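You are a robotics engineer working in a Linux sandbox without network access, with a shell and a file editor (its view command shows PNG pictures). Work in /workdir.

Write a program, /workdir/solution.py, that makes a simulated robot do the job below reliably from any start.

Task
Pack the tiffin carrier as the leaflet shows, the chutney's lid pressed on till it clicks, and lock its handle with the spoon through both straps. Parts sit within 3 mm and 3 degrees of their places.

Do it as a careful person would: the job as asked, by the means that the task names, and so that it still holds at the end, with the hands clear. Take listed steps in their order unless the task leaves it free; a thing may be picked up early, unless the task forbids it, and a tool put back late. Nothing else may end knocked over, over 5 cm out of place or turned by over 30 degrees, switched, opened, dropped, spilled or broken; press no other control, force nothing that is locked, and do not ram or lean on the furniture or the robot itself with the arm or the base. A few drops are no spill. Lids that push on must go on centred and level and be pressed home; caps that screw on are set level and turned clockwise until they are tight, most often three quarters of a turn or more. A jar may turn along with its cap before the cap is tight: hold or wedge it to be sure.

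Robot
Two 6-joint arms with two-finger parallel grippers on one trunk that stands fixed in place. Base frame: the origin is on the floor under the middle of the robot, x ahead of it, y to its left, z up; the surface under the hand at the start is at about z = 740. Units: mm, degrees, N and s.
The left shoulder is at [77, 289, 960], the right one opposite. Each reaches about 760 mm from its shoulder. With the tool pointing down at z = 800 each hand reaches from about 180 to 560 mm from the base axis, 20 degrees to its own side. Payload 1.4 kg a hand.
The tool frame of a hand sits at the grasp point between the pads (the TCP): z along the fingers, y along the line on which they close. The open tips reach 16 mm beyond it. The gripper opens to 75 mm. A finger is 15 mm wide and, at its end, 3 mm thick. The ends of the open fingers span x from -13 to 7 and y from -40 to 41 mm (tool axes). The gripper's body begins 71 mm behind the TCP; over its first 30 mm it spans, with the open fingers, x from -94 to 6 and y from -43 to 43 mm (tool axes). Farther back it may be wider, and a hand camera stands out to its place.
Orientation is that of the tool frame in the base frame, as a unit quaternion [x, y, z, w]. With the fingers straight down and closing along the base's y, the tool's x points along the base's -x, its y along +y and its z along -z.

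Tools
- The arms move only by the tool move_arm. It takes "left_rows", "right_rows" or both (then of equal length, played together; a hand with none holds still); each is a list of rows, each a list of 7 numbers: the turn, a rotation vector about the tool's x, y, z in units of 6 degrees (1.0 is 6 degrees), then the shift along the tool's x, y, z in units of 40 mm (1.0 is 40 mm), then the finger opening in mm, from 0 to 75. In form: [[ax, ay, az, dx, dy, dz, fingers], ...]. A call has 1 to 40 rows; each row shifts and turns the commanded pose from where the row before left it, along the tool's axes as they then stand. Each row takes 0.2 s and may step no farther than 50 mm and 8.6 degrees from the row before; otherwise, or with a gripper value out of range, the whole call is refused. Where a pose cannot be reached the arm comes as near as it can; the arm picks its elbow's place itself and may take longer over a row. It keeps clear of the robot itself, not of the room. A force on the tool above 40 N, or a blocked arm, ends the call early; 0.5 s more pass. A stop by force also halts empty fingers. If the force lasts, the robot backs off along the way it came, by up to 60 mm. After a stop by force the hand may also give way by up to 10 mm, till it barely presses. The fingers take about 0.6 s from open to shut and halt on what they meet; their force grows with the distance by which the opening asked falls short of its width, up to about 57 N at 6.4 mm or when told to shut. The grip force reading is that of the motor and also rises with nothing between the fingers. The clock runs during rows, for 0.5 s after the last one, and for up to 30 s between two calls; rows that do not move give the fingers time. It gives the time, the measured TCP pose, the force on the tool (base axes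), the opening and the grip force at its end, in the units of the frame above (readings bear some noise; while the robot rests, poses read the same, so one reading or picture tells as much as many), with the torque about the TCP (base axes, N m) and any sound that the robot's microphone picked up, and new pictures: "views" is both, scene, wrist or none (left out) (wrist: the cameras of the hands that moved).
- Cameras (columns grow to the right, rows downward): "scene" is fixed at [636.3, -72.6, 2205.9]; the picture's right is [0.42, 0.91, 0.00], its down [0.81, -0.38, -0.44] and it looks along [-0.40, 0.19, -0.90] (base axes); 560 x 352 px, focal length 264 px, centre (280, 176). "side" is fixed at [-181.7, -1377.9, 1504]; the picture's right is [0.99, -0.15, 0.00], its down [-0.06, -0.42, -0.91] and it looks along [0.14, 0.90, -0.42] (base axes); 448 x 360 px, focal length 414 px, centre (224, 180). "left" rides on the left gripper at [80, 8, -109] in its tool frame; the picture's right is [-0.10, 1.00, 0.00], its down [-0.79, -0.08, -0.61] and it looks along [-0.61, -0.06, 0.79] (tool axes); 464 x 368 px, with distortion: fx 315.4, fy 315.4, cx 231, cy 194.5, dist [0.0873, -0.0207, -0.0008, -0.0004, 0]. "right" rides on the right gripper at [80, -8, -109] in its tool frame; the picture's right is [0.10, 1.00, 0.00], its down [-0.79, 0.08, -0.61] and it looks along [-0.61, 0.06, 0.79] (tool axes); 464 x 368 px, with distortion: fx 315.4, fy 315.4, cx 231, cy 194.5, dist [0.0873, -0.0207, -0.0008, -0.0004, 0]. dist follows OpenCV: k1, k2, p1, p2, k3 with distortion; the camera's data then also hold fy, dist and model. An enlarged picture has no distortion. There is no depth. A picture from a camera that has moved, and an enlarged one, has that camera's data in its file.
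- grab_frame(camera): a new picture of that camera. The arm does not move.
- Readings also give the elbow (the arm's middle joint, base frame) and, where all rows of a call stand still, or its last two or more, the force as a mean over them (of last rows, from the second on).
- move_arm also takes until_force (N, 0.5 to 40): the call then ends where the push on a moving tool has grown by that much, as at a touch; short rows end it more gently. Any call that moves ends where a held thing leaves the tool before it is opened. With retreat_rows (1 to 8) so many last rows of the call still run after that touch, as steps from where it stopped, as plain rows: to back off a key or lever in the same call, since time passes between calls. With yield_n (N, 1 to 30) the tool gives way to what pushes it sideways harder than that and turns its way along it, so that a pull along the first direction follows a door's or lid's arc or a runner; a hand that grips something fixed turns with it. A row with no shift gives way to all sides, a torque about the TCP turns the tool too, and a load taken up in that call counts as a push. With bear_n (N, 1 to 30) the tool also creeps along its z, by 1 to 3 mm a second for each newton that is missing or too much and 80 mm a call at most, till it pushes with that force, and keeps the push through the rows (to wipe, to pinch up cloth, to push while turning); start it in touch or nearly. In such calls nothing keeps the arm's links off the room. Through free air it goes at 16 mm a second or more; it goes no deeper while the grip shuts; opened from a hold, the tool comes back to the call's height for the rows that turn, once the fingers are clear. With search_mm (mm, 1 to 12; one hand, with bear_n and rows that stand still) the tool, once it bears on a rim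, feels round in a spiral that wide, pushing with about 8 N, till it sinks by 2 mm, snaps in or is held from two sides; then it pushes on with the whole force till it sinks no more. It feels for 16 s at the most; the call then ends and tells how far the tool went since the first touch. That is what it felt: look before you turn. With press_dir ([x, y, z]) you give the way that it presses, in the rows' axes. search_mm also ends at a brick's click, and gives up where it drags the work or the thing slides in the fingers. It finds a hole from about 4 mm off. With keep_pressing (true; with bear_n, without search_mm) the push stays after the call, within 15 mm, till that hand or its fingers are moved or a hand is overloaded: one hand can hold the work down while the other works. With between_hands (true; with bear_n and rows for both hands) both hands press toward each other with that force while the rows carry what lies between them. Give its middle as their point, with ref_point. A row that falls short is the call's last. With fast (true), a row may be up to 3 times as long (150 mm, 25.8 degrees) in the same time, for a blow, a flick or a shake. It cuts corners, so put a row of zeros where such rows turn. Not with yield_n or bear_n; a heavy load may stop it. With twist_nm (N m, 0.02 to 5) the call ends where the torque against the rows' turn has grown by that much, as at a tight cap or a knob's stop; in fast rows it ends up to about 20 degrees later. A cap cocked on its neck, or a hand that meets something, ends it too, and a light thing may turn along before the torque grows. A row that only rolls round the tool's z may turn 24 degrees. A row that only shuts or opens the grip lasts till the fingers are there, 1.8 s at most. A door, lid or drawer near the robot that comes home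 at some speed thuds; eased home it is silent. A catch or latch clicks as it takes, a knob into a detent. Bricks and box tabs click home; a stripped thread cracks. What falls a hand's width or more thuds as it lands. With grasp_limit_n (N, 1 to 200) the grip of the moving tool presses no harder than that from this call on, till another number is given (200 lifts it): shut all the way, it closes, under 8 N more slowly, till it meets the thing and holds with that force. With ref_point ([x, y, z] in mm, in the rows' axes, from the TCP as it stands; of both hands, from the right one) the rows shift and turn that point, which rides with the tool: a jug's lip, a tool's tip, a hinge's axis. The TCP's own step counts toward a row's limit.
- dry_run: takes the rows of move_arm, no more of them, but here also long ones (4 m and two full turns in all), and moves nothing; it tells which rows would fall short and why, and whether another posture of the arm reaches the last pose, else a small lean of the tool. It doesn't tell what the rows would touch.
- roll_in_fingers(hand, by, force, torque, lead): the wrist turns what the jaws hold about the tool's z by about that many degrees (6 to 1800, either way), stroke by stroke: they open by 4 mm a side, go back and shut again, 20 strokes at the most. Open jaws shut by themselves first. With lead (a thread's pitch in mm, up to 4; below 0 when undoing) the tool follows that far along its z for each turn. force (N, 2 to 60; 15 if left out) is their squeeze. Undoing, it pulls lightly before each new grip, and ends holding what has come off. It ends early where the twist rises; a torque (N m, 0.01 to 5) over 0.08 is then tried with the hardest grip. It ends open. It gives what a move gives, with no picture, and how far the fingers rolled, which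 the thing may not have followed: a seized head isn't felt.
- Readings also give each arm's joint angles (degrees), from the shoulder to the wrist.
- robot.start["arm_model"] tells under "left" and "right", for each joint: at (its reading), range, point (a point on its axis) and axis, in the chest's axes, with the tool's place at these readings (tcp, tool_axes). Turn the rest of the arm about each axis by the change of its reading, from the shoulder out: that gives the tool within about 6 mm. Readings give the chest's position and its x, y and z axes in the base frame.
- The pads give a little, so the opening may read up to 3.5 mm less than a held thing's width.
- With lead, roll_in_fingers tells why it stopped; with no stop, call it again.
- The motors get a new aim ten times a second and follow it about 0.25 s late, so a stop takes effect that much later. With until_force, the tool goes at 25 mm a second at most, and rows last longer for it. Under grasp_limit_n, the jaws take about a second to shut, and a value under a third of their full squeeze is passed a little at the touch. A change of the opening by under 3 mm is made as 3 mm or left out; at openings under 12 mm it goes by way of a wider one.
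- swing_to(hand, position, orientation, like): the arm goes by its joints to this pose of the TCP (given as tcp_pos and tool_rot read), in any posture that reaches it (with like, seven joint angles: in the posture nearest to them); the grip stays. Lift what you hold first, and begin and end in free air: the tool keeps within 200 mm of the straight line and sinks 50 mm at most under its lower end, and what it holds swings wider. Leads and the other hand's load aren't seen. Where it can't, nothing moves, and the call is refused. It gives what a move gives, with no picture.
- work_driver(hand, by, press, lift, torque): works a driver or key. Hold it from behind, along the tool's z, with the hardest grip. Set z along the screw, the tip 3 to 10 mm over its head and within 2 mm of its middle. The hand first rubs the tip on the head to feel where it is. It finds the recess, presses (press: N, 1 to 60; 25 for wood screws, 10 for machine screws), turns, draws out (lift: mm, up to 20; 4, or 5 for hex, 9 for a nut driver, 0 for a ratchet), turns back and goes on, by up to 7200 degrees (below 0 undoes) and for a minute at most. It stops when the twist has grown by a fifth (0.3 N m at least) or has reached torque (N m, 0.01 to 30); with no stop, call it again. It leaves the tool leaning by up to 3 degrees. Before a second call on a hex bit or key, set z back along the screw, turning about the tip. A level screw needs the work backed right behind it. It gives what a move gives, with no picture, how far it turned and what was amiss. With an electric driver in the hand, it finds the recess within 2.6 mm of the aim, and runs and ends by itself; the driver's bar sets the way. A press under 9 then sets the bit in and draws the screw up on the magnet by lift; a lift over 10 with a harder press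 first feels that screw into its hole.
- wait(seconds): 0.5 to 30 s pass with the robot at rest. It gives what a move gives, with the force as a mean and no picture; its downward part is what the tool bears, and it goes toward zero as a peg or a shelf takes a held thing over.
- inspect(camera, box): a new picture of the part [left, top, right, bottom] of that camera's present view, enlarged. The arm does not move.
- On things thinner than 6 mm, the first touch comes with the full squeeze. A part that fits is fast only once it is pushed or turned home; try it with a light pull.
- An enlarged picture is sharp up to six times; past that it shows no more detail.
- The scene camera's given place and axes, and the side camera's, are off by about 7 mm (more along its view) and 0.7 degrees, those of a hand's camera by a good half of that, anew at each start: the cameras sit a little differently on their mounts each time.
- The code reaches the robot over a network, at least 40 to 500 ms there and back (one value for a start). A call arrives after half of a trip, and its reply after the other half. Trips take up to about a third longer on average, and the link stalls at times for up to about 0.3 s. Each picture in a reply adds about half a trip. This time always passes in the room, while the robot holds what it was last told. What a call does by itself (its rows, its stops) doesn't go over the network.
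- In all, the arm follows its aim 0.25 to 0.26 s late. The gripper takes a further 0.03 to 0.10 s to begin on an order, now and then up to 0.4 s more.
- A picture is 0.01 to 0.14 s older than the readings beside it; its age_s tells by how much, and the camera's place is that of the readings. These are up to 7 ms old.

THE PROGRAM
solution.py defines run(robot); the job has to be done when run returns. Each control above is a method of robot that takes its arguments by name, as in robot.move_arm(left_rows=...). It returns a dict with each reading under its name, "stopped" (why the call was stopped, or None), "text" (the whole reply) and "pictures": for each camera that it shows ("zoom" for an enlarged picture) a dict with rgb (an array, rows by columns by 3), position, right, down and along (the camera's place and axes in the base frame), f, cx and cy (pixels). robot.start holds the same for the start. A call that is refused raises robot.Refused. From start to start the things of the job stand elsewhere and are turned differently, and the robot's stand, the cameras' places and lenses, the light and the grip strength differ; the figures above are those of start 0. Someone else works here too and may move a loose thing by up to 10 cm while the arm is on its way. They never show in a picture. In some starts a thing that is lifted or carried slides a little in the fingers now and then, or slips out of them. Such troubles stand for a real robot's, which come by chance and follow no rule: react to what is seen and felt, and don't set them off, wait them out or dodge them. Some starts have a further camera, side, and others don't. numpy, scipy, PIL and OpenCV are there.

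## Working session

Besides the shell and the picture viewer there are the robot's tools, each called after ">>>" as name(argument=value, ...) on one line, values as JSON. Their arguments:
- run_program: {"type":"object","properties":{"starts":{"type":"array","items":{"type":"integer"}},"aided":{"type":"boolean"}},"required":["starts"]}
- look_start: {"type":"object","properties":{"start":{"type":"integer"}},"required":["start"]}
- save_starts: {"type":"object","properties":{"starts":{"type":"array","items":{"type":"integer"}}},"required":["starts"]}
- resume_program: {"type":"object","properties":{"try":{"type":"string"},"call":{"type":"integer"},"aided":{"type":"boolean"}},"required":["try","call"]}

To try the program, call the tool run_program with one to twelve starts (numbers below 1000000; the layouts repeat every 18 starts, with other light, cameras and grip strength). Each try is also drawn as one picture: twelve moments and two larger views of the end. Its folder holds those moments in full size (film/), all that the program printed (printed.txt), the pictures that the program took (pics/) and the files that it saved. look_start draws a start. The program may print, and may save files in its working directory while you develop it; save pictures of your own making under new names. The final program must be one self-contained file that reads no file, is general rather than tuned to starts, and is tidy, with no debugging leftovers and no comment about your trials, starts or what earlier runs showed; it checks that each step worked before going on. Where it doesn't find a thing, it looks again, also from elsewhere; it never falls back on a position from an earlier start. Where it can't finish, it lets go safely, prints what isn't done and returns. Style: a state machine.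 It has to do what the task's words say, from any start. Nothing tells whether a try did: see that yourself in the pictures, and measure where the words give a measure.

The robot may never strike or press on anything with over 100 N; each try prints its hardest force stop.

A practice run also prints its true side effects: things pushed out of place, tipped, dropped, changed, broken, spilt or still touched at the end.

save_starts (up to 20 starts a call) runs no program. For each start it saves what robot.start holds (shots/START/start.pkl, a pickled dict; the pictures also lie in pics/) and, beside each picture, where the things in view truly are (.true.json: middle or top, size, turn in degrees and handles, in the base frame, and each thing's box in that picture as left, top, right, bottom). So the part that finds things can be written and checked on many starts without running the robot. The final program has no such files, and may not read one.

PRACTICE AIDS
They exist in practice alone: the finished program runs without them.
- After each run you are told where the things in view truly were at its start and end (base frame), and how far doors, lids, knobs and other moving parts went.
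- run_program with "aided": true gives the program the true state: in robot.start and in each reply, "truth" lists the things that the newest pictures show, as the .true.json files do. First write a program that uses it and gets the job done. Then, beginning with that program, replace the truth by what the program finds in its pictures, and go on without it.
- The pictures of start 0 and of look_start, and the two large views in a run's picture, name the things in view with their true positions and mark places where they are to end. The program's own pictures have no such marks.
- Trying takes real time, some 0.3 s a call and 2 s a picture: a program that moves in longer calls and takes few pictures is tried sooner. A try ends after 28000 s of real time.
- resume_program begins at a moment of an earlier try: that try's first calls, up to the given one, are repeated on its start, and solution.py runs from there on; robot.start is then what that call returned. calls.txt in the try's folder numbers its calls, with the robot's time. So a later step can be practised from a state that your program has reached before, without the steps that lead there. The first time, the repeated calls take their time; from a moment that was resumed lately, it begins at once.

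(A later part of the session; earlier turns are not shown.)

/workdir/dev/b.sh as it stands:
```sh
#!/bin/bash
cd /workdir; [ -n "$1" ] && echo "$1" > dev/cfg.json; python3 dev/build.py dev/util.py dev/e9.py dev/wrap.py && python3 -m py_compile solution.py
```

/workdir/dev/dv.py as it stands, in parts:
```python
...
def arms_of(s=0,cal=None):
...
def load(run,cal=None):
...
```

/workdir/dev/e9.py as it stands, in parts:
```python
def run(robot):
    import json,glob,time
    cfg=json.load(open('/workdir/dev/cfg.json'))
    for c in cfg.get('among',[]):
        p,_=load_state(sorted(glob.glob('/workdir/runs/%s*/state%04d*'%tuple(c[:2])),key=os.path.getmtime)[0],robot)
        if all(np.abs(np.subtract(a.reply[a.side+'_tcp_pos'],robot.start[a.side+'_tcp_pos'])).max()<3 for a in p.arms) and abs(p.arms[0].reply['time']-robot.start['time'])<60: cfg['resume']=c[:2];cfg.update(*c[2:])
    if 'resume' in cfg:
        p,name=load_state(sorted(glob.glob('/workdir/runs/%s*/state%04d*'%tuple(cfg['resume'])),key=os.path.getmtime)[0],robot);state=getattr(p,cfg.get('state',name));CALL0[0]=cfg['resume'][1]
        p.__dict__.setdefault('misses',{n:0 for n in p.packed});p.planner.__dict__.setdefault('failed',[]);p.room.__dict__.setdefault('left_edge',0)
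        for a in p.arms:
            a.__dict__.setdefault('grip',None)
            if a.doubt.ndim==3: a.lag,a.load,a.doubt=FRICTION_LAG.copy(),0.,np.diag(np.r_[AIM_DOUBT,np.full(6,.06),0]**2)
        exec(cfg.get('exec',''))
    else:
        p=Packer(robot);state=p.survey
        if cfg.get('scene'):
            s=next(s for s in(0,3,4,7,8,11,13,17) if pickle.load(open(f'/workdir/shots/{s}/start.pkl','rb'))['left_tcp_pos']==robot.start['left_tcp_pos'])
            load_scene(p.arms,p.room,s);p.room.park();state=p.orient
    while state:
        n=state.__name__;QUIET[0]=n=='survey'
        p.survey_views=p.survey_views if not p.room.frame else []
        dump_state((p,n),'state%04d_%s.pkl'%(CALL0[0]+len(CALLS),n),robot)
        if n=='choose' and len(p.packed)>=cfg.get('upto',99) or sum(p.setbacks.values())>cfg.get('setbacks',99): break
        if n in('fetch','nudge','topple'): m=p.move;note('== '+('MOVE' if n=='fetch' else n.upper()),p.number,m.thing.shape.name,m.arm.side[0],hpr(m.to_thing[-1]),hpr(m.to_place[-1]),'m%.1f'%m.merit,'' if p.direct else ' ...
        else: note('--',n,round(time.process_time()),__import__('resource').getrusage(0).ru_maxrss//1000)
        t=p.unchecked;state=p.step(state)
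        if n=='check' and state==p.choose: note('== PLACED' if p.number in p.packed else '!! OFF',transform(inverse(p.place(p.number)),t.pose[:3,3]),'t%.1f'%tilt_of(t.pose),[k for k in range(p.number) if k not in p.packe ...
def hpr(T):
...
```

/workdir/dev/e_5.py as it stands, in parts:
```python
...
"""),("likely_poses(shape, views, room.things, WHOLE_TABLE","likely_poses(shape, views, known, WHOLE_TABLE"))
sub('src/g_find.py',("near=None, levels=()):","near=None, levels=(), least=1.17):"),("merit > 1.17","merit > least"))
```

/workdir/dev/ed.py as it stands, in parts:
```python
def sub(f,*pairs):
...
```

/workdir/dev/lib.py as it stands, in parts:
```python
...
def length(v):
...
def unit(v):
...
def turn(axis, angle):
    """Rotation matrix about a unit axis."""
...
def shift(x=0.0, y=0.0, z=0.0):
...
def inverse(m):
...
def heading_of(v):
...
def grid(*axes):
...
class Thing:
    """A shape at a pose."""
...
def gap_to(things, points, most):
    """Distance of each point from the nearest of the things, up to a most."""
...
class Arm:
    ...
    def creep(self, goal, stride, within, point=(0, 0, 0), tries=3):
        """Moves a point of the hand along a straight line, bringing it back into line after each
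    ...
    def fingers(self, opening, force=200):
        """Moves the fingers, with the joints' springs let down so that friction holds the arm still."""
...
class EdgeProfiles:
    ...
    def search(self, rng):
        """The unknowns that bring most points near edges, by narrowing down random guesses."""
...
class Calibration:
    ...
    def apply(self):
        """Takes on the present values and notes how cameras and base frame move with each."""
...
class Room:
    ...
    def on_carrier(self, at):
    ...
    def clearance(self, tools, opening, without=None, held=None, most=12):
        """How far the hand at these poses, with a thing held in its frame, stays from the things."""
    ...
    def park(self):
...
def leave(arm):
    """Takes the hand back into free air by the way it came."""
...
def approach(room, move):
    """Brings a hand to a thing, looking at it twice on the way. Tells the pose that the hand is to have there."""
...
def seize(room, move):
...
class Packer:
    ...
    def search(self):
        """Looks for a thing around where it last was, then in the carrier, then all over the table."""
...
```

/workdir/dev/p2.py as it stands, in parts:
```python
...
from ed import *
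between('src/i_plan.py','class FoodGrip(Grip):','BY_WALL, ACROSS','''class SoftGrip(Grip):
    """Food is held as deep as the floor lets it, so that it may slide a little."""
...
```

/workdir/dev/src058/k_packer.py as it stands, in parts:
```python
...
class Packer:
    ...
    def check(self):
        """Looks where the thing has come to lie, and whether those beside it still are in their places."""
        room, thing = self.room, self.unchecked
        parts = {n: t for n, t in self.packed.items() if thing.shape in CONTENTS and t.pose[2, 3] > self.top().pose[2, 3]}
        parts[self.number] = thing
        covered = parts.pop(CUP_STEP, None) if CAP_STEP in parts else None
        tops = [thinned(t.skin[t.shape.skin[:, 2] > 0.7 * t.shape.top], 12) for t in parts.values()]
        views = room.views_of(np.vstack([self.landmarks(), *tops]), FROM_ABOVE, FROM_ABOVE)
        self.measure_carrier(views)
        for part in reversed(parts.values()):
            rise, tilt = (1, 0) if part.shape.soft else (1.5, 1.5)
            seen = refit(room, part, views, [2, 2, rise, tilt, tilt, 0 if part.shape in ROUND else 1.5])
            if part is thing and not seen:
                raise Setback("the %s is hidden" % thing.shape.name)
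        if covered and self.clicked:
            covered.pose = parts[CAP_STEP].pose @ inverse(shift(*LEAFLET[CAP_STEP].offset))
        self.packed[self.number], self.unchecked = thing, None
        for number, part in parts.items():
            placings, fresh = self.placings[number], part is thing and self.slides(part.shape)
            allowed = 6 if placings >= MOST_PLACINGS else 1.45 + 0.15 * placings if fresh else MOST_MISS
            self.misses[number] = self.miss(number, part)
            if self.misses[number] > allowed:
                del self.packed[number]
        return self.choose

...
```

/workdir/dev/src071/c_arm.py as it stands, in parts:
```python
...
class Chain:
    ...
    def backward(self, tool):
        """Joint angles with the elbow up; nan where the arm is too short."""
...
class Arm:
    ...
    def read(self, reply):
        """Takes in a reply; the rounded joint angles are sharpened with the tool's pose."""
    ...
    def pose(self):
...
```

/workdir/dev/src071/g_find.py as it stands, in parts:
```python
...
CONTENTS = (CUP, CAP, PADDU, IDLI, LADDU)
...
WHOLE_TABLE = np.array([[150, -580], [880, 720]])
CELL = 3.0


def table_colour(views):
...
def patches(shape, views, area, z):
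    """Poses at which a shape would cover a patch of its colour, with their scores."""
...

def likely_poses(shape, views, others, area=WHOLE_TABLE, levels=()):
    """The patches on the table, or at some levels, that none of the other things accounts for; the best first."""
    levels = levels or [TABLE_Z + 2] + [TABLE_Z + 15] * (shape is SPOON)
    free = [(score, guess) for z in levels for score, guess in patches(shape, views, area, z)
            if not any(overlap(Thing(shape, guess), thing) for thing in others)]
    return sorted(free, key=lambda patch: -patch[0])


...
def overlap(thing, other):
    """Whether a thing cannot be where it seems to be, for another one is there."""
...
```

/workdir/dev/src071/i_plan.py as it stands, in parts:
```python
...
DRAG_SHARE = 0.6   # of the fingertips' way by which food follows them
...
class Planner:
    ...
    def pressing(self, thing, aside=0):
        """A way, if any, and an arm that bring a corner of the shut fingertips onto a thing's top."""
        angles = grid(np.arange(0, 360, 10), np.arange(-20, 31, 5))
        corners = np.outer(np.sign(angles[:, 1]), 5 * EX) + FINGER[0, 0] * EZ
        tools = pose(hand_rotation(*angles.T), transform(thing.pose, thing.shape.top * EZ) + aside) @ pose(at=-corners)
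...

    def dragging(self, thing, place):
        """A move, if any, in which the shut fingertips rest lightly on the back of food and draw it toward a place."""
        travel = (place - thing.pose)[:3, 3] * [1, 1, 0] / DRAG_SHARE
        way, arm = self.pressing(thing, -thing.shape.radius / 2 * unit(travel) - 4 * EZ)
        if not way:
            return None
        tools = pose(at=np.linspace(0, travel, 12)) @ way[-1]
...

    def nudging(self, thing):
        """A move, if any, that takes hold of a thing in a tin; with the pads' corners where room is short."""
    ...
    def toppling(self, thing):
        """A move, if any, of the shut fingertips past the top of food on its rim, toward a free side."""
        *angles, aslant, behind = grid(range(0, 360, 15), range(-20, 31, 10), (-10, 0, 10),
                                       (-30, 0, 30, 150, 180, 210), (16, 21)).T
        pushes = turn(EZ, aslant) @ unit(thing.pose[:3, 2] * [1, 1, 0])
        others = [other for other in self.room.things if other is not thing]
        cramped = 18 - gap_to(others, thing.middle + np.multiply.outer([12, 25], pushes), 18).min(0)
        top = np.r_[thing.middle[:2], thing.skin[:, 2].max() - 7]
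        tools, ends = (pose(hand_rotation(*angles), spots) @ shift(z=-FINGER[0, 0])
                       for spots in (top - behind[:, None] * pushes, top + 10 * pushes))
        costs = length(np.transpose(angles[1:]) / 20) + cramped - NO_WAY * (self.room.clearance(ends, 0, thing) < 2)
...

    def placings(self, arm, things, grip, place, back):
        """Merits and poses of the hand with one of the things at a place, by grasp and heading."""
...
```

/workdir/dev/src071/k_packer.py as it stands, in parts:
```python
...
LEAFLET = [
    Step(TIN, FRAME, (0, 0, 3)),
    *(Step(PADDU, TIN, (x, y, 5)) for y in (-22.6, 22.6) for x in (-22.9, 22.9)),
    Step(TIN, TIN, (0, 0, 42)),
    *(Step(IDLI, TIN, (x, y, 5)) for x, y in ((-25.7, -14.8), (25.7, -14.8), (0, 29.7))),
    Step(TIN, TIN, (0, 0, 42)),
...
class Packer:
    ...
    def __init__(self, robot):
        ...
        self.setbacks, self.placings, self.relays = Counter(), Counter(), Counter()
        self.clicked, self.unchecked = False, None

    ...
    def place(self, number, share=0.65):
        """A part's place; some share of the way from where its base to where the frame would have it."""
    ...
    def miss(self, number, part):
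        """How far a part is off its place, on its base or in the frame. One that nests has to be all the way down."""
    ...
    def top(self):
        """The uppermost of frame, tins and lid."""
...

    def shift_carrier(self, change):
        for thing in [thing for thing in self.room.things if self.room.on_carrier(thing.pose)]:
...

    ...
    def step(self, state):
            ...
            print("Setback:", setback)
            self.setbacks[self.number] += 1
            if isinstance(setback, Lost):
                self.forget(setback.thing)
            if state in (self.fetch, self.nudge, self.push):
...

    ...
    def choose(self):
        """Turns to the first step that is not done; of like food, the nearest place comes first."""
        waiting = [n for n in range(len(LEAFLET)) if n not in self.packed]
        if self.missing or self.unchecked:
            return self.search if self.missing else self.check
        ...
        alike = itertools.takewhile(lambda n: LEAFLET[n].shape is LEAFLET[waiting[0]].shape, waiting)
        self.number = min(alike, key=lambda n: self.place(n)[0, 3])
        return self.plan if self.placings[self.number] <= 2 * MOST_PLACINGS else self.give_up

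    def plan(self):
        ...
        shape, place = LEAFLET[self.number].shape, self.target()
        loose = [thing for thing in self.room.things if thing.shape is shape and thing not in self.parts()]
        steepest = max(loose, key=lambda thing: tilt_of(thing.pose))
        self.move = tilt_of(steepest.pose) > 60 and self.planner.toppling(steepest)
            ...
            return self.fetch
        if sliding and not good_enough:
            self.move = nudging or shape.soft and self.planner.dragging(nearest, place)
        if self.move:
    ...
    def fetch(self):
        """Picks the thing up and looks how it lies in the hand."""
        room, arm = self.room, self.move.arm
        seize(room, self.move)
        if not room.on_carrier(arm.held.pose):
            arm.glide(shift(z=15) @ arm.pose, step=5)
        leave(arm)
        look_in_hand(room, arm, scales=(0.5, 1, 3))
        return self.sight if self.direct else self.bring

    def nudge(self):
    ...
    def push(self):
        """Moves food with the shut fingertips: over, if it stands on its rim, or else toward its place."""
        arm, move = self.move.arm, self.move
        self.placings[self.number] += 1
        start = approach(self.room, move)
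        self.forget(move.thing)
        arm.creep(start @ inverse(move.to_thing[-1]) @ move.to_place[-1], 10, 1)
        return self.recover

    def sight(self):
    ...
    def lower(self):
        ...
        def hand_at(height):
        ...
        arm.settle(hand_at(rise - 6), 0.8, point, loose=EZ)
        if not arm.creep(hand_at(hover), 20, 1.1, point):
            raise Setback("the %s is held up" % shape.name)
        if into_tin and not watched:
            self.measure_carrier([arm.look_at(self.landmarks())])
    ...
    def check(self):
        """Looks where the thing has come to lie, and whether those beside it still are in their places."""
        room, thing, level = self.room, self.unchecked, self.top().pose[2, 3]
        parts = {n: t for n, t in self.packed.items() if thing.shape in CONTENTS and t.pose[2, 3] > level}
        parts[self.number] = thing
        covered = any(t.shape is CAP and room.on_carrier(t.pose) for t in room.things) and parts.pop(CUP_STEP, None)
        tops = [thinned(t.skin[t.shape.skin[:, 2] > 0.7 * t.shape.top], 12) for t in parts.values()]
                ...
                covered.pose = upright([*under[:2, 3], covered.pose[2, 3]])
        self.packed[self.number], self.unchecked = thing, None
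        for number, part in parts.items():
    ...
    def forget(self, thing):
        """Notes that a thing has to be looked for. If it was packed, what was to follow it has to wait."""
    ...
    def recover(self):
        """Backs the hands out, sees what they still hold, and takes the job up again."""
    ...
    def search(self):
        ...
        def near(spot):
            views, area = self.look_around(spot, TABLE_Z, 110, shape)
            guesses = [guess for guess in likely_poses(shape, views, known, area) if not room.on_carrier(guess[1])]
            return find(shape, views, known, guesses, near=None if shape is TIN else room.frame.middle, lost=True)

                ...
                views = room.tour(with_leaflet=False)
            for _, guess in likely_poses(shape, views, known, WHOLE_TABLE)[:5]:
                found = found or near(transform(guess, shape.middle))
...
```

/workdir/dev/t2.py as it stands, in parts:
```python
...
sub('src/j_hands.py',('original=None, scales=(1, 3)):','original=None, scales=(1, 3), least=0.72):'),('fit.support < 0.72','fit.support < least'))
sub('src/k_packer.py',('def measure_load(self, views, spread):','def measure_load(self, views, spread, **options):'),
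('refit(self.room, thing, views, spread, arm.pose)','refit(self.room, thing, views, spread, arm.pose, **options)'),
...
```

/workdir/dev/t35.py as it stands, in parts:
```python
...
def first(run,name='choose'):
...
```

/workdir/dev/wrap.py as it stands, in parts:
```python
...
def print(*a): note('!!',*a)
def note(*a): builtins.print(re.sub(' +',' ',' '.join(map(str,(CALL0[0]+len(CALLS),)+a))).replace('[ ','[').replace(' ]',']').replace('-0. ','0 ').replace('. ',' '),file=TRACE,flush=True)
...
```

>>> resume_program(try="071_start177", call=263)

```text
start 177: the program ran to its end; ended at 656 s after 0 calls; force stops 0; side effects: none; picture: runs/077_start177/film.png
truly, at the start (base frame, mm): carrier frame middle [387.0, 149.0, 824.0], turned -102.0 degrees; tiffin tin middle [255.0, 318.0, 763.0], turned 99.0 degrees; tiffin tin middle [269.0, 484.0, 763.0], turned 93.0 degrees; tiffin tin middle [442.0, 589.0, 763.0], turned -21.0 degrees; shallow tiffin lid middle [424.0, 347.0, 748.0], turned 96.0 degrees; fried paddu dumpling middle [276.0, 35.0, 757.0], turned 2.0 degrees; fried paddu dumpling middle [269.0, -145.0, 757.0], turned 87.0 degrees; fried paddu dumpling middle [292.0, -250.0, 753.0], turned 139.0 degrees; fried paddu dumpling middle [338.0, 25.0, 757.0], turned 116.0 degrees; small idli middle [259.0, -37.0, 754.0], turned 50.0 degrees; small idli middle [402.0, -195.0, 754.0], turned 22.0 degrees; small idli middle [409.0, 22.0, 754.0], turned 165.0 degrees; boondi laddu middle [418.0, -94.0, 759.0], turned 173.0 degrees; boondi laddu middle [532.0, -215.0, 755.0], turned -155.0 degrees; chutney cup middle [251.0, 195.0, 754.0], turned -133.0 degrees; carrier handle middle [532.0, 321.0, 763.0], turned -96.0 degrees
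truly, at the end (base frame, mm): carrier frame middle [386.0, 149.0, 824.0], turned -102.0 degrees; tiffin tin middle [255.0, 318.0, 763.0], turned 99.0 degrees; tiffin tin middle [387.0, 148.0, 767.0], turned -75.0 degrees; tiffin tin middle [442.0, 589.0, 763.0], turned -21.0 degrees; shallow tiffin lid middle [424.0, 347.0, 748.0], turned 96.0 degrees; fried paddu dumpling middle [368.0, 175.0, 761.0], turned -30.0 degrees; fried paddu dumpling middle [361.0, 131.0, 761.0], turned 64.0 degrees; fried paddu dumpling middle [292.0, -250.0, 753.0], turned 139.0 degrees; fried paddu dumpling middle [338.0, 25.0, 757.0], turned 116.0 degrees; small idli middle [259.0, -37.0, 754.0], turned 50.0 degrees; small idli middle [402.0, -195.0, 754.0], turned 22.0 degrees; small idli middle [409.0, 22.0, 754.0], turned 165.0 degrees; boondi laddu middle [418.0, -94.0, 759.0], turned 173.0 degrees; boondi laddu middle [532.0, -215.0, 755.0], turned -155.0 degrees; chutney cup middle [251.0, 195.0, 754.0], turned -133.0 degrees; carrier handle middle [532.0, 321.0, 763.0], turned -96.0 degrees
[655.4, [367.2, 175.0, 785.7], 42.3, 0.0]
```

```bash
cd /workdir && cat dev/t77.out
```

```text
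laddu -85 0 0 finger low -71.3 hand low -71.3
laddu -75 0 0 finger low -58.1 hand low -58.1
laddu -65 0 0 finger low -42.6 hand low -42.6
laddu -55 0 0 finger low -25.4 hand low -25.4
laddu -45 0 0 finger low -7.0 hand low -7.0
laddu -35 595 120.0 finger low 6.0 hand low 12.0
laddu -25 580 120.0 finger low 5.8 hand low 31.2
laddu 45 670 0.0 finger low 2.8 hand low 17.1
laddu 50 0 0 finger low 2.8 hand low 3.8
laddu 55 0 0 finger low 2.9 hand low -9.5
laddu 60 0 0 finger low 3.0 hand low -22.6
idli -85 0 0 finger low -76.2 hand low -76.2
idli -75 0 0 finger low -62.9 hand low -62.9
idli -65 0 0 finger low -47.5 hand low -47.5
idli -55 0 0 finger low -30.3 hand low -30.3
idli -45 0 0 finger low -11.9 hand low -11.9
idli -35 0 0 finger low 1.1 hand low 7.2
idli -25 580 120.0 finger low 1.0 hand low 26.3
idli 45 665 0.0 finger low -2.1 hand low 12.3
idli 50 0 0 finger low -2.1 hand low -1.1
idli 55 0 0 finger low -2.0 hand low -14.4
idli 60 0 0 finger low -1.8 hand low -27.4
```

```bash
cd /workdir && export OMP_NUM_THREADS=1 OPENBLAS_NUM_THREADS=1 && cd dev && python3 - <<'E'
from dv import *
exec(open('e9.py').read().split('def hpr')[1].join(['def hpr','']))
arms=arms_of(15)
for n,s in ((298,0),(312,0),(314,0),(321,1),(331,1),(355,0),(422,1),(452,0),(455,0)):
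    j=json.load(open(f'../runs/071_start177/pics/{n}_zoom.json'));C=pose(np.array([j['right'],j['down'],j['along']]).T,j['position'])
    out=[]
    for a in arms:
        T=C@inverse(a.mount);out.append((T[:3,3].round(0),hpr(T),a.chain.backward(T).round(0)))
    print(n,*out[0],'|',out[1][2])
E
python3 - <<'E'
import re
s=open('/workdir/src/c_arm.py').read()
for n in ('send','follow','glide','swing'):
    print(re.search(r'    def %s\(.*?(?=\n    def |\Z)'%n,s,re.S).group(0))
E
cat > /workdir/solution.py <<'E'
def run(robot):
    s=robot.start;print([s[k] for k in s if 'tcp' in k or 'joint' in k or 'width' in k],s['stopped'])
E
```

```text
298 [367. 176. 785.] -43,-12,6 [ 28.  44.  94.  52.  98. -14.] | [ 50.  74.  34.  65.  79. 104.]
312 [328. 124. 899.] -34,4,24 [ 44.  22. 100.  59. 114.  10.] | [54. 30. 90. 36. 93. 99.]
314 [446.  60. 879.] -64,-61,-11 [ 39.  nan  nan  nan 106. -21.] | [25. 74. 39. 81. 30. 98.]
321 [367. 169. 839.] 138,30,-11 [ 30.  36.  93.  79. 105. 174.] | [ 52.  68.  33.  66.  62. -73.]
331 [358. 179. 809.] -81,4,0 [ 27.  25. 115.  38.  87. -54.] | [ 57.  nan  nan  nan  93. 149.]
355 [371. 172. 832.] -52,-8,-7 [ 25.  39.  89.  62.  88. -28.] | [ 50.  nan  nan  nan  81. 114.]
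422 [373. 166. 825.] -81,11,-1 [ 24.  24. 112.  39.  80. -56.] | [ 56.  nan  nan  nan  97. 149.]
452 [369. 171. 830.] -42,-6,-4 [ 24.  37.  92.  58.  88. -18.] | [ 51.  nan  nan  nan  83. 104.]
455 [369. 171. 803.] -42,-7,-4 [ 24.  40.  94.  54.  88. -18.] | [ 50.  nan  nan  nan  83. 104.]
    def send(self, aims, **options):
        """Plays joint aims as rows of move_arm."""
        tools = self.chain.forward(np.vstack([self.aim, aims]))
        steps = inverse(tools[:-1]) @ tools[1:]
        rows = np.c_[to_rotvec(steps[:, :3, :3]) / 6, steps[:, :3, 3] / 40,
                     np.full(len(steps), self.opening)]
        for first in range(0, len(rows), 40):
            chunk = {self.side + "_rows": rows[first:first + 40].tolist()}
            leaning = "leant on" in self.reply["text"]
            self.read(self.robot.move_arm(**chunk, **options))
            self.twin.read(self.reply)
            self.aim = aims[first:first + 40][-1].copy()
            if self.reply["stopped"] or "out of reach" in self.reply["text"]:
                for arm in (self, self.twin):
                    arm.aim = arm.q.copy()
                    arm.doubt[:6, :6] += np.diag(AIM_DOUBT**2)
                raise Setback("the %s arm was stopped: %s" % (self.side, self.reply["stopped"] or "out of reach"))
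            if "leant on" in self.reply["text"] and not leaning:
                raise Setback("the %s arm touches something" % self.side)
            if self.held and not self.grip.holds(self):
                raise Setback("the %s has slipped out of the fingers" % self.held.shape.name)

    def follow(self, path):
        """Moves through joint angles, aiming ahead of each moving joint by its friction lag."""
        start = self.q
        moves = np.diff(np.vstack([start, path]), axis=0)
        ways = np.sign(moves) * (np.abs(moves).sum(0) > 0.03)
        lags = self.lag + LOADED_LAG * np.abs(self.chain.weight_torques(path))
        aims = np.clip(path + ways * lags + self.load * self.sag(path[-1]), *(self.chain.limits + [1, -1]).T)
        aims = in_rows(self.chain, np.vstack([self.aim, aims]))
        self.send(np.vstack([aims, aims[-1] + 0.003, aims[-1]]))
        self.learn(ways[-1], lags[-1], self.q - start)
        self.play = np.where(np.abs(moves[-1]) > 2 * GEAR_PLAY, -GEAR_PLAY * ways[-1], self.play)

    def glide(self, goal, step=15.0):
        """Moves the hand along a straight line."""
        start = self.pose
        twist = twist_between(start, goal)
        count = int(max(length(twist[:3]) / step, length(twist[3:]) / 4)) + 1
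        path = self.joints_for(nudged(start, np.linspace(0, 1, count + 1)[1:, None] * twist))
        if self.margin(path).min() < -4:
            raise Setback("the %s arm cannot reach there" % self.side)
        travel = path[-1] - self.q - self.play
        still = np.abs(path - self.q - self.play).max(0) < 0.12
        self.follow(np.where(still, self.q, path + GEAR_PLAY * np.sign(travel)))

    def swing(self, *postures, step=5.0):
        """Moves along straight lines in joint space."""
        self.follow(joint_path([self.q, *postures], step)[1:])
```

>>> resume_program(try="071_start177", call=275)

```text
start 177: the program ran to its end; ended at 705 s after 0 calls; force stops 0; side effects: none; picture: runs/078_start177/film.png
truly, at the start (base frame, mm): carrier frame middle [387.0, 149.0, 824.0], turned -102.0 degrees; tiffin tin middle [255.0, 318.0, 763.0], turned 99.0 degrees; tiffin tin middle [269.0, 484.0, 763.0], turned 93.0 degrees; tiffin tin middle [442.0, 589.0, 763.0], turned -21.0 degrees; shallow tiffin lid middle [424.0, 347.0, 748.0], turned 96.0 degrees; fried paddu dumpling middle [276.0, 35.0, 757.0], turned 2.0 degrees; fried paddu dumpling middle [269.0, -145.0, 757.0], turned 87.0 degrees; fried paddu dumpling middle [292.0, -250.0, 753.0], turned 139.0 degrees; fried paddu dumpling middle [338.0, 25.0, 757.0], turned 116.0 degrees; small idli middle [259.0, -37.0, 754.0], turned 50.0 degrees; small idli middle [402.0, -195.0, 754.0], turned 22.0 degrees; small idli middle [409.0, 22.0, 754.0], turned 165.0 degrees; boondi laddu middle [418.0, -94.0, 759.0], turned 173.0 degrees; boondi laddu middle [532.0, -215.0, 755.0], turned -155.0 degrees; chutney cup middle [251.0, 195.0, 754.0], turned -133.0 degrees; carrier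 handle middle [532.0, 321.0, 763.0], turned -96.0 degrees
truly, at the end (base frame, mm): carrier frame middle [386.0, 149.0, 824.0], turned -102.0 degrees; tiffin tin middle [255.0, 318.0, 763.0], turned 99.0 degrees; tiffin tin middle [387.0, 148.0, 767.0], turned -75.0 degrees; tiffin tin middle [442.0, 589.0, 763.0], turned -21.0 degrees; shallow tiffin lid middle [424.0, 347.0, 748.0], turned 96.0 degrees; fried paddu dumpling middle [368.0, 175.0, 761.0], turned -30.0 degrees; fried paddu dumpling middle [361.0, 131.0, 761.0], turned 64.0 degrees; fried paddu dumpling middle [292.0, -250.0, 753.0], turned 139.0 degrees; fried paddu dumpling middle [338.0, 25.0, 757.0], turned 116.0 degrees; small idli middle [259.0, -37.0, 754.0], turned 50.0 degrees; small idli middle [402.0, -195.0, 754.0], turned 22.0 degrees; small idli middle [409.0, 22.0, 754.0], turned 165.0 degrees; boondi laddu middle [418.0, -94.0, 759.0], turned 173.0 degrees; boondi laddu middle [532.0, -215.0, 755.0], turned -155.0 degrees; chutney cup middle [251.0, 195.0, 754.0], turned -133.0 degrees; carrier handle middle [532.0, 321.0, 763.0], turned -96.0 degrees
[[358.4, 438.0, 1111.4], 74.9, [-24.8, -10.1, 0.0, 90.1, 59.1, 90.0, 0.0], [361.8, 151.2, 871.3], 42.0, [51.8, 59.3, 0.0, 41.5, 66.1, 61.6, -73.7], [20.0, -40.0]] None
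```

```bash
cd /workdir && sed -n '274,279p' runs/071_start177/calls.txt; ls runs/073_start177/film; cat > /workdir/solution.py <<'E'
def run(robot):
    s=robot.start;print(s['text'][:900])
E
```

```text
274 698.2 s move_arm
275 706.8 s move_arm
276 708.9 s move_arm
277 709.3 s inspect
278 711.1 s move_arm
279 712.7 s move_arm
00_0s.png
01_33s.png
02_64s.png
03_93s.png
04_125s.png
05_165s.png
06_222s.png
07_306s.png
08_394s.png
09_488s.png
10_606s.png
11_709s.png
```

>>> resume_program(try="071_start177", call=276)

```text
start 177: the program ran to its end; ended at 709 s after 0 calls; force stops 0; side effects: tf paddu0 broken; picture: runs/079_start177/film.png
truly, at the start (base frame, mm): carrier frame middle [387.0, 149.0, 824.0], turned -102.0 degrees; tiffin tin middle [255.0, 318.0, 763.0], turned 99.0 degrees; tiffin tin middle [269.0, 484.0, 763.0], turned 93.0 degrees; tiffin tin middle [442.0, 589.0, 763.0], turned -21.0 degrees; shallow tiffin lid middle [424.0, 347.0, 748.0], turned 96.0 degrees; fried paddu dumpling middle [276.0, 35.0, 757.0], turned 2.0 degrees; fried paddu dumpling middle [269.0, -145.0, 757.0], turned 87.0 degrees; fried paddu dumpling middle [292.0, -250.0, 753.0], turned 139.0 degrees; fried paddu dumpling middle [338.0, 25.0, 757.0], turned 116.0 degrees; small idli middle [259.0, -37.0, 754.0], turned 50.0 degrees; small idli middle [402.0, -195.0, 754.0], turned 22.0 degrees; small idli middle [409.0, 22.0, 754.0], turned 165.0 degrees; boondi laddu middle [418.0, -94.0, 759.0], turned 173.0 degrees; boondi laddu middle [532.0, -215.0, 755.0], turned -155.0 degrees; chutney cup middle [251.0, 195.0, 754.0], turned -133.0 degrees; carrier handle middle [532.0, 321.0, 763.0], turned -96.0 degrees
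truly, at the end (base frame, mm): carrier frame middle [386.0, 149.0, 824.0], turned -102.0 degrees; tiffin tin middle [255.0, 318.0, 763.0], turned 99.0 degrees; tiffin tin middle [387.0, 148.0, 767.0], turned -75.0 degrees; tiffin tin middle [442.0, 589.0, 763.0], turned -21.0 degrees; shallow tiffin lid middle [424.0, 347.0, 748.0], turned 96.0 degrees; fried paddu dumpling middle [369.0, 173.0, 761.0], turned -33.0 degrees; fried paddu dumpling middle [361.0, 131.0, 761.0], turned 64.0 degrees; fried paddu dumpling middle [292.0, -250.0, 753.0], turned 139.0 degrees; fried paddu dumpling middle [338.0, 25.0, 757.0], turned 116.0 degrees; small idli middle [259.0, -37.0, 754.0], turned 50.0 degrees; small idli middle [402.0, -195.0, 754.0], turned 22.0 degrees; small idli middle [409.0, 22.0, 754.0], turned 165.0 degrees; boondi laddu middle [418.0, -94.0, 759.0], turned 173.0 degrees; boondi laddu middle [532.0, -215.0, 755.0], turned -155.0 degrees; chutney cup middle [251.0, 195.0, 754.0], turned -133.0 degrees; carrier handle middle [532.0, 321.0, 763.0], turned -96.0 degrees
time: 708.9
left_tcp_pos: [357.8, 438.3, 1111.3]
left_tool_rot: [-0.203, 0.914, 0.077, 0.343]
left_force: [0.7, -0.4, -1.2]
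left_wrist_torque: [0.03, 0.08, 0.04]
left_gripper_width: 74.9
left_finger_force: 0.0
left_joint angles: [-24.8, -10.4, 0.0, 90.4, 58.8, 90.2, 0.1]
left_elbow: [34.8, 288.0, 1220.1]
right_tcp_pos: [368.2, 169.4, 838.5]
right_tool_rot: [0.87, -0.413, -0.22, -0.156]
right_force: [-4.3, -6.4, 0.3]
right_wrist_torque: [-0.02, -0.03, 0.06]
right_gripper_width: 42.0
right_finger_force: 0.1
right_joint angles: [52.4, 67.8, 0.0, 32.5, 66.2, 61.4, -73.3]
right_elbow: [221.0, -90.1, 1060.0]
right joints allow a turn about the tool's z of: [0.0, -40.0]
chest position: [0.2, -0.0, 960.0]
chest axes: [[1.0, 0.0, 0.0], [0.0, 1.0, 0.0], [0.0, 0.0, 1.0]]
```

```bash
cd /workdir && export OMP_NUM_THREADS=1 OPENBLAS_NUM_THREADS=1 && sed -n '5,16p;134,139p;307,314p' src/c_arm.py; ls runs/067_start170 | grep -v 'state\|log' | tr '\n' ' '; cat > dev/t79.py <<'E'
import glob,pickle,numpy as np
np.set_printoptions(suppress=True,linewidth=170,precision=1)
R=[]
for f in sorted(glob.glob('/workdir/runs/06[0-7]*/calls.pkl')):
    try: C=pickle.load(open(f,'rb'))
    except Exception: continue
    prev=None
    for i,(n,k,o) in enumerate(C):
        if n!='move_arm': continue
        s='left' if 'left_rows' in k else 'right';t='right' if s=='left' else 'left'
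        if prev:
            q0,q1=np.array(prev[s+'_joint angles']),np.array(o[s+'_joint angles'])
            tw=np.abs(np.subtract(o[t+'_joint angles'],prev[t+'_joint angles']))[:5].max()
            R.append((f[14:27],i+1,s,len(k[s+'_rows']),tw,q0[3],q1[3],np.abs(q1-q0).max(),ps==s))
        prev=o;ps=s
A=np.array([r[3:] for r in R],float);print(len(A))
same=(A[:,5]>0)&(A[:,4]<15)
for lo,hi in((0,30),(30,33),(33,36),(36,40),(40,50),(50,180)):
    m=same&(A[:,2:4].min(1)>=lo)&(A[:,2:4].min(1)<hi);print(lo,hi,m.sum(),[(A[m,1]>x).mean().round(3) for x in(.15,.25,.45)] if m.any() else '')
E
python3 dev/t79.py
```

```text
JOINTS = [0, 1, 3, 4, 5, 6]                                  # the third reading is no real joint
FRICTION_LAG = np.array([0.24, 0.27, 0.2, 0.27, 0.33, 0.3])  # degrees that a joint trails its aim
LOADED_LAG = np.array([0, 0.05, 0.05, 0.2, 0.4, 0])          # further degrees for each N m on it
GEAR_PLAY = np.array([0.16, 0.03, 0.015, 0.02, 0.05, 0.04])  # degrees that a link trails its motor
DROOP = np.array([0, 0, 0, 0.09, 0.06, 0.01])                # degrees of play that weight takes up
FLEX = np.array([0, 0.04, 0.055, 0.25, 0.66, 0.48])          # degrees per N m behind the motor
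MOST_BASE_ERROR = 8.0                                        # degrees that it amounts to in a joint
STIFFNESS = np.array([1.4, 1.4, 1.4, 0.175, 0.175, 0.175])   # N m per degree of the motors' springs
AIM_JITTER = np.repeat([0.7, 0.12], 3)                       # scatter of the tool's aim in each row
AIM_DOUBT = np.repeat([2.0, 0.35], 3)                        # how well it is known after a stop
LINK_MASSES = (1.47, 0.98, 0.47, 0.4, 0.65)

    def margin(self, q):
        """Degrees left to the nearest end of a motor's or a link's range, or to a nearly straight elbow."""
        angles, (low, high) = np.array([q, self.link_angles(q)]), self.chain.limits.T
        room = np.minimum(angles - low, high - angles).min((0, -1))
        return np.nan_to_num(np.minimum(room, (q[..., 2] - 32) / 2), nan=-99)

def in_rows(chain, aims):
    """Subdivides joint aims so that no step is too long for a row. The first aim is left out."""
    tools = chain.forward(aims)
    steps = inverse(tools[:-1]) @ tools[1:]
    counts = np.maximum(length(steps[:, :3, 3]) / 42, length(to_rotvec(steps[:, :3, :3])) / 7.5)
    return np.vstack([np.linspace(a, b, int(n) + 2)[1:] for a, b, n in zip(aims, aims[1:], counts)])


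calls.pkl calls.txt film film.png fits.pkl pics printed.txt solution.py trace.txt 34261
0 30 50 [np.float64(0.0), np.float64(0.0), np.float64(0.0)]
30 33 63 [np.float64(0.0), np.float64(0.0), np.float64(0.0)]
33 36 62 [np.float64(0.0), np.float64(0.0), np.float64(0.0)]
36 40 224 [np.float64(0.0), np.float64(0.0), np.float64(0.0)]
40 50 1774 [np.float64(0.0), np.float64(0.0), np.float64(0.0)]
50 180 22047 [np.float64(0.0), np.float64(0.0), np.float64(0.0)]
```

```bash
cd /workdir && export OMP_NUM_THREADS=1 OPENBLAS_NUM_THREADS=1 && sed -i "s#runs/06\[0-7\]\*#runs/0[3-7]*#; s#,ps==s))#,ps==s));X.append((q0,q1,o['stopped']))#; s#^R=\[\]#R=[];X=[]#" dev/t79.py && cat >> dev/t79.py <<'E'
for i in np.flatnonzero((A[:,1]>.25)&(A[:,5]>0))[:25]: print(R[i][:4],round(R[i][4],1),X[i][0],X[i][1],str(X[i][2])[:40])
E
python3 dev/t79.py | sed 's/np.float64//g' | tr -s ' '
```

```text
138164
0 30 61 [(0.0), (0.0), (0.0)]
30 33 112 [(0.0), (0.0), (0.0)]
33 36 198 [(0.0), (0.0), (0.0)]
36 40 698 [(0.0), (0.0), (0.0)]
40 50 5970 [(0.0), (0.0), (0.0)]
50 180 94534 [(0.0), (0.0), (0.0)]
('044_start31/c', 1093, 'left', 3) 0.4 [ 35.7 25. 0. 77.6 68.8 120.1 108.9] [ 35.6 26. 0. 74.5 72.3 119.8 108.3] None
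('044_start34/c', 1412, 'left', 34) 0.3 [ 76.9 12.5 0. 113.5 8.3 146.8 -106.3] [ 71.2 12.2 0. 112.6 9.2 135.6 -93.3] stopped in row 4 (right hand): the held 
('046_start38/c', 1033, 'right', 6) 0.3 [ 9.4 29.6 0. 84.9 67.9 86.7 -85.3] [ 12.3 29.9 0. 84.7 67.9 87. -82.4] None
('051_start76/c', 1073, 'right', 30) 0.3 [ 6.2 33.4 0. 89.1 43.6 22.3 58.5] [ 60.4 -10.8 0. 150. -23.7 120.8 106.6] None
('051_start86/c', 142, 'left', 6) 0.4 [32.6 36.3 0. 59.7 73.3 93.6 15.3] [32.6 35.8 0. 64.5 69. 93.4 15. ] None
('052_start5/ca', 96, 'right', 13) 0.3 [22.3 34.4 0. 60.1 64.9 87.6 96.1] [-7.3 27.7 0. 79.8 77.3 36.4 86.1] None
('058_start101/', 693, 'left', 23) 0.3 [-25. -10.5 0. 90.4 59.6 89.8 0. ] [ 35.5 46. 0. 58.9 45. 103.4 27.5] None
('058_start101/', 1246, 'left', 13) 0.4 [ 1.1 28.1 0. 66.3 78.6 43.2 32.2] [-25.2 -10.3 0. 90.4 59.9 89.8 -0.1] None
('063_start135/', 1165, 'right', 26) 0.3 [ 15.3 32.9 0. 56.8 64.6 52.1 -101.7] [ 76.8 14.7 0. 107. 28.4 153.9 -97.5] None
('067_start166/', 1311, 'right', 4) 0.3 [ 20.3 30.3 0. 88.7 40.6 51.5 -57.8] [ 21.6 30.7 0. 88. 39.9 52. -56.3] None
```

```bash
cat > /workdir/solution.py <<'E'
import numpy as np
from scipy.spatial.transform import Rotation as R
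def run(robot):
    s=robot.start;a=R.from_quat(s['right_tool_rot']);b=R.from_quat([0.87, -0.413, -0.22, -0.156])
    d=a.inv().apply(np.subtract([368.2,169.4,836],s['right_tcp_pos']));w=(a.inv()*b).as_rotvec(degrees=True)
    s=robot.move_arm(right_rows=[[*w/18,*d/120,42]]*3+[[0]*6+[42]]*2)
    print([s[k] for k in s if 'tcp' in k or 'joint' in k],s['stopped'],s['text'].split('chest axes')[1][50:])
E
```

```text
(no output)
```

>>> resume_program(try="071_start177", call=275)

```text
start 177: the program ran to its end; ended at 707 s after 1 calls; force stops 0; side effects: none; picture: runs/080_start177/film.png
truly, at the start (base frame, mm): carrier frame middle [387.0, 149.0, 824.0], turned -102.0 degrees; tiffin tin middle [255.0, 318.0, 763.0], turned 99.0 degrees; tiffin tin middle [269.0, 484.0, 763.0], turned 93.0 degrees; tiffin tin middle [442.0, 589.0, 763.0], turned -21.0 degrees; shallow tiffin lid middle [424.0, 347.0, 748.0], turned 96.0 degrees; fried paddu dumpling middle [276.0, 35.0, 757.0], turned 2.0 degrees; fried paddu dumpling middle [269.0, -145.0, 757.0], turned 87.0 degrees; fried paddu dumpling middle [292.0, -250.0, 753.0], turned 139.0 degrees; fried paddu dumpling middle [338.0, 25.0, 757.0], turned 116.0 degrees; small idli middle [259.0, -37.0, 754.0], turned 50.0 degrees; small idli middle [402.0, -195.0, 754.0], turned 22.0 degrees; small idli middle [409.0, 22.0, 754.0], turned 165.0 degrees; boondi laddu middle [418.0, -94.0, 759.0], turned 173.0 degrees; boondi laddu middle [532.0, -215.0, 755.0], turned -155.0 degrees; chutney cup middle [251.0, 195.0, 754.0], turned -133.0 degrees; carrier handle middle [532.0, 321.0, 763.0], turned -96.0 degrees
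truly, at the end (base frame, mm): carrier frame middle [386.0, 149.0, 824.0], turned -102.0 degrees; tiffin tin middle [255.0, 318.0, 763.0], turned 99.0 degrees; tiffin tin middle [387.0, 148.0, 767.0], turned -75.0 degrees; tiffin tin middle [442.0, 589.0, 763.0], turned -21.0 degrees; shallow tiffin lid middle [424.0, 347.0, 748.0], turned 96.0 degrees; fried paddu dumpling middle [368.0, 175.0, 761.0], turned -30.0 degrees; fried paddu dumpling middle [361.0, 131.0, 761.0], turned 64.0 degrees; fried paddu dumpling middle [292.0, -250.0, 753.0], turned 139.0 degrees; fried paddu dumpling middle [338.0, 25.0, 757.0], turned 116.0 degrees; small idli middle [259.0, -37.0, 754.0], turned 50.0 degrees; small idli middle [402.0, -195.0, 754.0], turned 22.0 degrees; small idli middle [409.0, 22.0, 754.0], turned 165.0 degrees; boondi laddu middle [418.0, -94.0, 759.0], turned 173.0 degrees; boondi laddu middle [532.0, -215.0, 755.0], turned -155.0 degrees; chutney cup middle [251.0, 195.0, 754.0], turned -133.0 degrees; carrier handle middle [532.0, 321.0, 763.0], turned -96.0 degrees
[[358.4, 438.0, 1111.4], [-24.8, -10.1, 0.0, 90.1, 59.1, 90.0, 0.0], [367.0, 167.1, 835.6], [52.4, 67.3, 0.0, 34.0, 65.7, 61.6, -73.6], [10.0, -40.0]] None 0]]
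```

```bash
cd /workdir
python3 - <<'E'
import sys; sys.path.insert(0,'dev')
from ed import sub
sub('src/i_plan.py',
("angles = grid(np.arange(0, 360, 10), np.arange(-20, 31, 5))","angles = grid(np.arange(0, 360, 10), np.arange(-20, 56 if thing.shape.soft else 31, 5))"),
("""/ DRAG_SHARE
""","""/ DRAG_SHARE
        travel *= min(1, 25 / length(travel))
"""),
('''        """A move, if any, of the shut fingertips past the top of food on its rim, toward a free side."""
        *angles, aslant, behind = grid(range(0, 360, 15), range(-20, 31, 10), (-10, 0, 10),
                                       (-30, 0, 30, 150, 180, 210), (16, 21)).T
''','''        """A move, if any, of the shut fingertips past the top of food on its rim, toward a free side, or past
        the upper edge of a fallen handle's plate."""
        middle, sides, reach = thing.middle, (-30, 0, 30, 150, 180, 210), 10
        if thing.shape is HANDLE:
            middle, sides, reach = thing.pose[:3, 3], [180], 48
        *angles, aslant, behind = grid(range(0, 360, 15), range(-20, 41, 10), (-10, 0, 10), sides, (16, 21)).T
'''),
("gap_to(others, thing.middle + np.multiply.outer([12, 25], pushes), 18)","gap_to(others, middle + np.multiply.outer([12, 25], pushes), 18)"),
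("top = np.r_[thing.middle[:2], thing","top = np.r_[middle[:2], thing"),
("top + 10 * pushes","top + reach * pushes"),
)
sub('src/g_find.py',
("CELL = 3.0\n","CELL = 3.0\nON_ITS_SIDE = pose(turn(EX, np.array([-102.5, 102.5])), 38 * EZ) @ shift(z=-38)  # a handle's turns about its bar\n"),
("def likely_poses(shape, views, others, area=WHOLE_TABLE, levels=()):","def likely_poses(shape, views, others, area=WHOLE_TABLE, levels=(), lost=False):"),
("""    free = [(score, guess) for z in levels for score, guess in patches(shape, views, area, z)
            if not any(overlap(Thing(shape, guess), thing) for thing in others)]
""","""    found = [patch for z in levels for patch in patches(shape, views, area, z)]
    if lost and shape is HANDLE:
        found += [(score, at) for score, sunk in patches(shape, views, area, TABLE_Z - 29) for at in sunk @ ON_ITS_SIDE]
    free = [(score, at) for score, at in found if not any(overlap(Thing(shape, at), thing) for thing in others)]
"""))
sub('src/k_packer.py',
("""            guesses = [guess for guess in likely_poses(shape, views, known, area) if not room.on_carrier(guess[1])]
""","""            guesses = likely_poses(shape, views, known, area, lost=True)
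            guesses = [guess for guess in guesses if not room.on_carrier(guess[1])]
"""),
("likely_poses(shape, views, known, WHOLE_TABLE)[:5]","likely_poses(shape, views, known, lost=True)[:6]"),
("self.clicked, self.unchecked = False, None","self.clicked, self.unchecked, self.stirred = False, None, False"),
("""    def shift_carrier(self, change):""",'''    def contents(self):
        """The parts in the uppermost tin, by their steps' numbers."""
        level = self.top().pose[2, 3]
        return {n: part for n, part in self.packed.items() if part.shape in CONTENTS and part.pose[2, 3] > level}

    def loose(self, shape):
        return [thing for thing in self.room.things if thing.shape is shape and thing not in self.parts()]

    def shift_carrier(self, change):'''),
("""            self.setbacks[self.number] += 1
""","""            self.setbacks[self.number] += 1
            self.stirred = True
"""),
('''of like food, the nearest place comes first."""
        waiting = [n for n in range(len(LEAFLET)) if n not in self.packed]
''','''of like food, the nearest place comes first,
        unless some lies almost in another."""
        def turn_of(number):
            misses = [self.miss(number, thing) for thing in self.loose(LEAFLET[number].shape)]
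            return min([25, *misses]), self.place(number)[0, 3]

        waiting = [n for n in range(len(LEAFLET)) if n not in self.packed]
        if self.stirred and self.contents() and not (self.missing or self.unchecked):
            self.number, self.unchecked = max(self.contents().items())
'''),
("self.number = min(alike, key=lambda n: self.place(n)[0, 3])","self.number = min(alike, key=turn_of)"),
("        loose = [thing for thing in self.room.things if thing.shape is shape and thing not in self.parts()]\n        steepest","        loose = self.loose(shape)\n        steepest"),
("        if sliding and not good_enough:\n","        if not good_enough:\n"),
('''        """Picks the thing up and looks how it lies in the hand."""
        room, arm = self.room, self.move.arm
        seize(room, self.move)
        if not room.on_carrier(arm.held.pose):
''','''        """Picks the thing up and looks how it lies in the hand. Food that comes out of a tin waits on the table
        until the rest in there has been checked."""
        room, arm, unpacking = self.room, self.move.arm, self.room.on_carrier(self.move.thing.pose)
        self.stirred |= unpacking
        seize(room, self.move)
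        if not unpacking:
'''),
("""        return self.sight if self.direct else self.bring
""","""        if self.direct and unpacking and arm.held.shape.soft:
            return self.put_aside
        return self.sight if self.direct else self.bring
"""),
('''        """Moves food with the shut fingertips: over, if it stands on its rim, or else toward its place."""
        arm, move = self.move.arm, self.move
        self.placings[self.number] += 1
        start = approach(self.room, move)
        self.forget(move.thing)
        arm.creep(start @ inverse(move.to_thing[-1]) @ move.to_place[-1], 10, 1)
        return self.recover
''','''        """Moves a thing with the shut fingertips: over, if it stands on its side, or else toward its place."""
        arm, thing, move = self.move.arm, self.move.thing, self.move
        self.placings[self.number] += 1
        start = approach(self.room, move)
        end = start @ inverse(move.to_thing[-1]) @ move.to_place[-1]
        arm.creep(end, 10, 0.7, FINGER[0, 0] * EZ, tries=5)
        arm.way_back.append(shift(z=15) @ end)
        leave(arm)
        arm.fingers(75)
        if self.miss(self.number, thing) < 9:
            thing.pose, self.unchecked = shift(*DRAG_SHARE * (end - start)[:3, 3]) @ thing.pose, thing
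        else:
            self.forget(thing)
        return self.choose
'''),
("""        if not arm.creep(hand_at(hover), 20, 1.1, point):
""","""        if not arm.creep(hand_at(hover), 20, 1.1, point):
            self.direct = self.direct and not shape.soft
"""),
("""        room, thing, level = self.room, self.unchecked, self.top().pose[2, 3]
        parts = {n: t for n, t in self.packed.items() if thing.shape in CONTENTS and t.pose[2, 3] > level}
        parts[self.number] = thing
""","""        room, thing = self.room, self.unchecked
        parts = self.contents() if thing.shape in CONTENTS else {}
        parts[self.number] = thing
"""),
("self.packed[self.number], self.unchecked = thing, None","self.packed[self.number], self.unchecked, self.stirred = thing, None, False"),
)
sub('dev/e9.py',("p.__dict__.setdefault('misses'","p.__dict__.setdefault('stirred',False);p.__dict__.setdefault('misses'"),("'topple'","'push'"))
E
cat > dev/x_drag.py <<'E'
# drags to random offsets
rng=np.random.default_rng(cfg.get('seed',0));p.room.park()
if p.unchecked: p.check()
parts={n:t for n,t in p.contents().items() if t.shape.soft}
for k in range(cfg.get('drags',8)):
    n=list(parts)[k%len(parts)];t=parts[n];p.number=n;p.room.park();a=rng.uniform(0,7);place=p.place(n)
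    goal=place if length((t.pose-place)[:2,3])>2.2 else shift(3*np.cos(a),3*np.sin(a))@place
    m=p.planner.dragging(t,goal);nm=p.planner.nudging(t)
    if not m: note('## none',n);continue
    p.move=m;before=(t.pose-p.top().pose)[:2,3];tr=(m.to_place[-1]-m.to_thing[-1])[:2,3];want=(goal-t.pose)[:2,3]
    try: p.push();p.unchecked=t;p.check()
    except Setback as e: note('## setback',e);p.recover();continue
    p.packed.update(parts);d=(t.pose-p.top().pose)[:2,3]-before;u=unit(tr)
    note('##',n,m.arm.side[0],hpr(m.to_thing[-1]),'dir %d'%heading_of(np.r_[u,0]),'gap %.1f'%p.room.clearance(m.to_place,0,t).min(),'nudge m%.1f'%(nm.merit if nm else -99),'want %.1f tip %.1f got %.1f side %.1f'%(length(want),length(tr),d@u,u[0]*d[1]-u[1]*d[0]))
state=None
E
grep '== MOVE \(5\|9\|13\|15\|16\) ' runs/065_start140/trace.txt runs/065_start142/trace.txt | cut -c1-90; tail -3 dev/wrap.py | cut -c1-250
```

```text
runs/065_start140/trace.txt:357 == MOVE 5 tin l 120,10,0 6,10,0 m-0.2 
runs/065_start140/trace.txt:629 == MOVE 9 tin l 50,25,0 2,25,0 m-0.3 
runs/065_start140/trace.txt:832 == MOVE 13 chutney lid r 80,10,0 27,10,0 m-1.4 
runs/065_start140/trace.txt:936 == MOVE 15 handle l -87,20,20 -28,20,20 m-0.4 
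runs/065_start140/trace.txt:975 == MOVE 16 spoon r -96,0,4 60,0,4 m-1.3 RELAY
runs/065_start140/trace.txt:1020 == MOVE 16 spoon l -120,5,4 -29,5,4 m-3.5 
runs/065_start142/trace.txt:457 == MOVE 5 tin l 20,20,0 -86,20,0 m-0.3 
runs/065_start142/trace.txt:514 == MOVE 5 tin l -86,20,0 -86,20,0 m-3.3 
runs/065_start142/trace.txt:580 == MOVE 5 tin l -85,22,1 -86,20,0 m-3.3 
runs/065_start142/trace.txt:1102 == MOVE 9 tin l -40,20,0 -86,20,0 m-0.3 
runs/065_start142/trace.txt:1321 == MOVE 13 chutney lid l -50,25,0 -1,25,0 m-1.5 
runs/065_start142/trace.txt:1435 == MOVE 15 handle l -113,20,30 -86,20,30 m-0.6 
runs/065_start142/trace.txt:1487 == MOVE 16 spoon r 85,10,-4 94,10,-4 m-2.7 
def run(robot):
    try: _run(Spy(robot))
    finally: save();pickle.dump(CALLS,open('calls.pkl','wb'));pickle.dump(FITS,open('fits.pkl','wb'))
```

```bash
cd /workdir && python3 - <<'E'
import sys; sys.path.insert(0,'dev')
from ed import sub
sub('src/k_packer.py',("arm.way_back.append(shift(z=15) @ end)","arm.way_back.append(end @ inverse(start) @ arm.way_back[-1])"))
sub('dev/e9.py',("        exec(cfg.get('exec',''))","        G=dict(globals(),p=p,cfg=cfg,state=state,robot=robot);exec(open('/workdir/dev/'+cfg['file']).read() if 'file' in cfg else cfg.get('exec',''),G);state=G['state']"))
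E
dev/b.sh '{"resume":["065_start140",629],"setbacks":14,"file":"x_drag.py","drags":9}'
```

```text
(no output)
```

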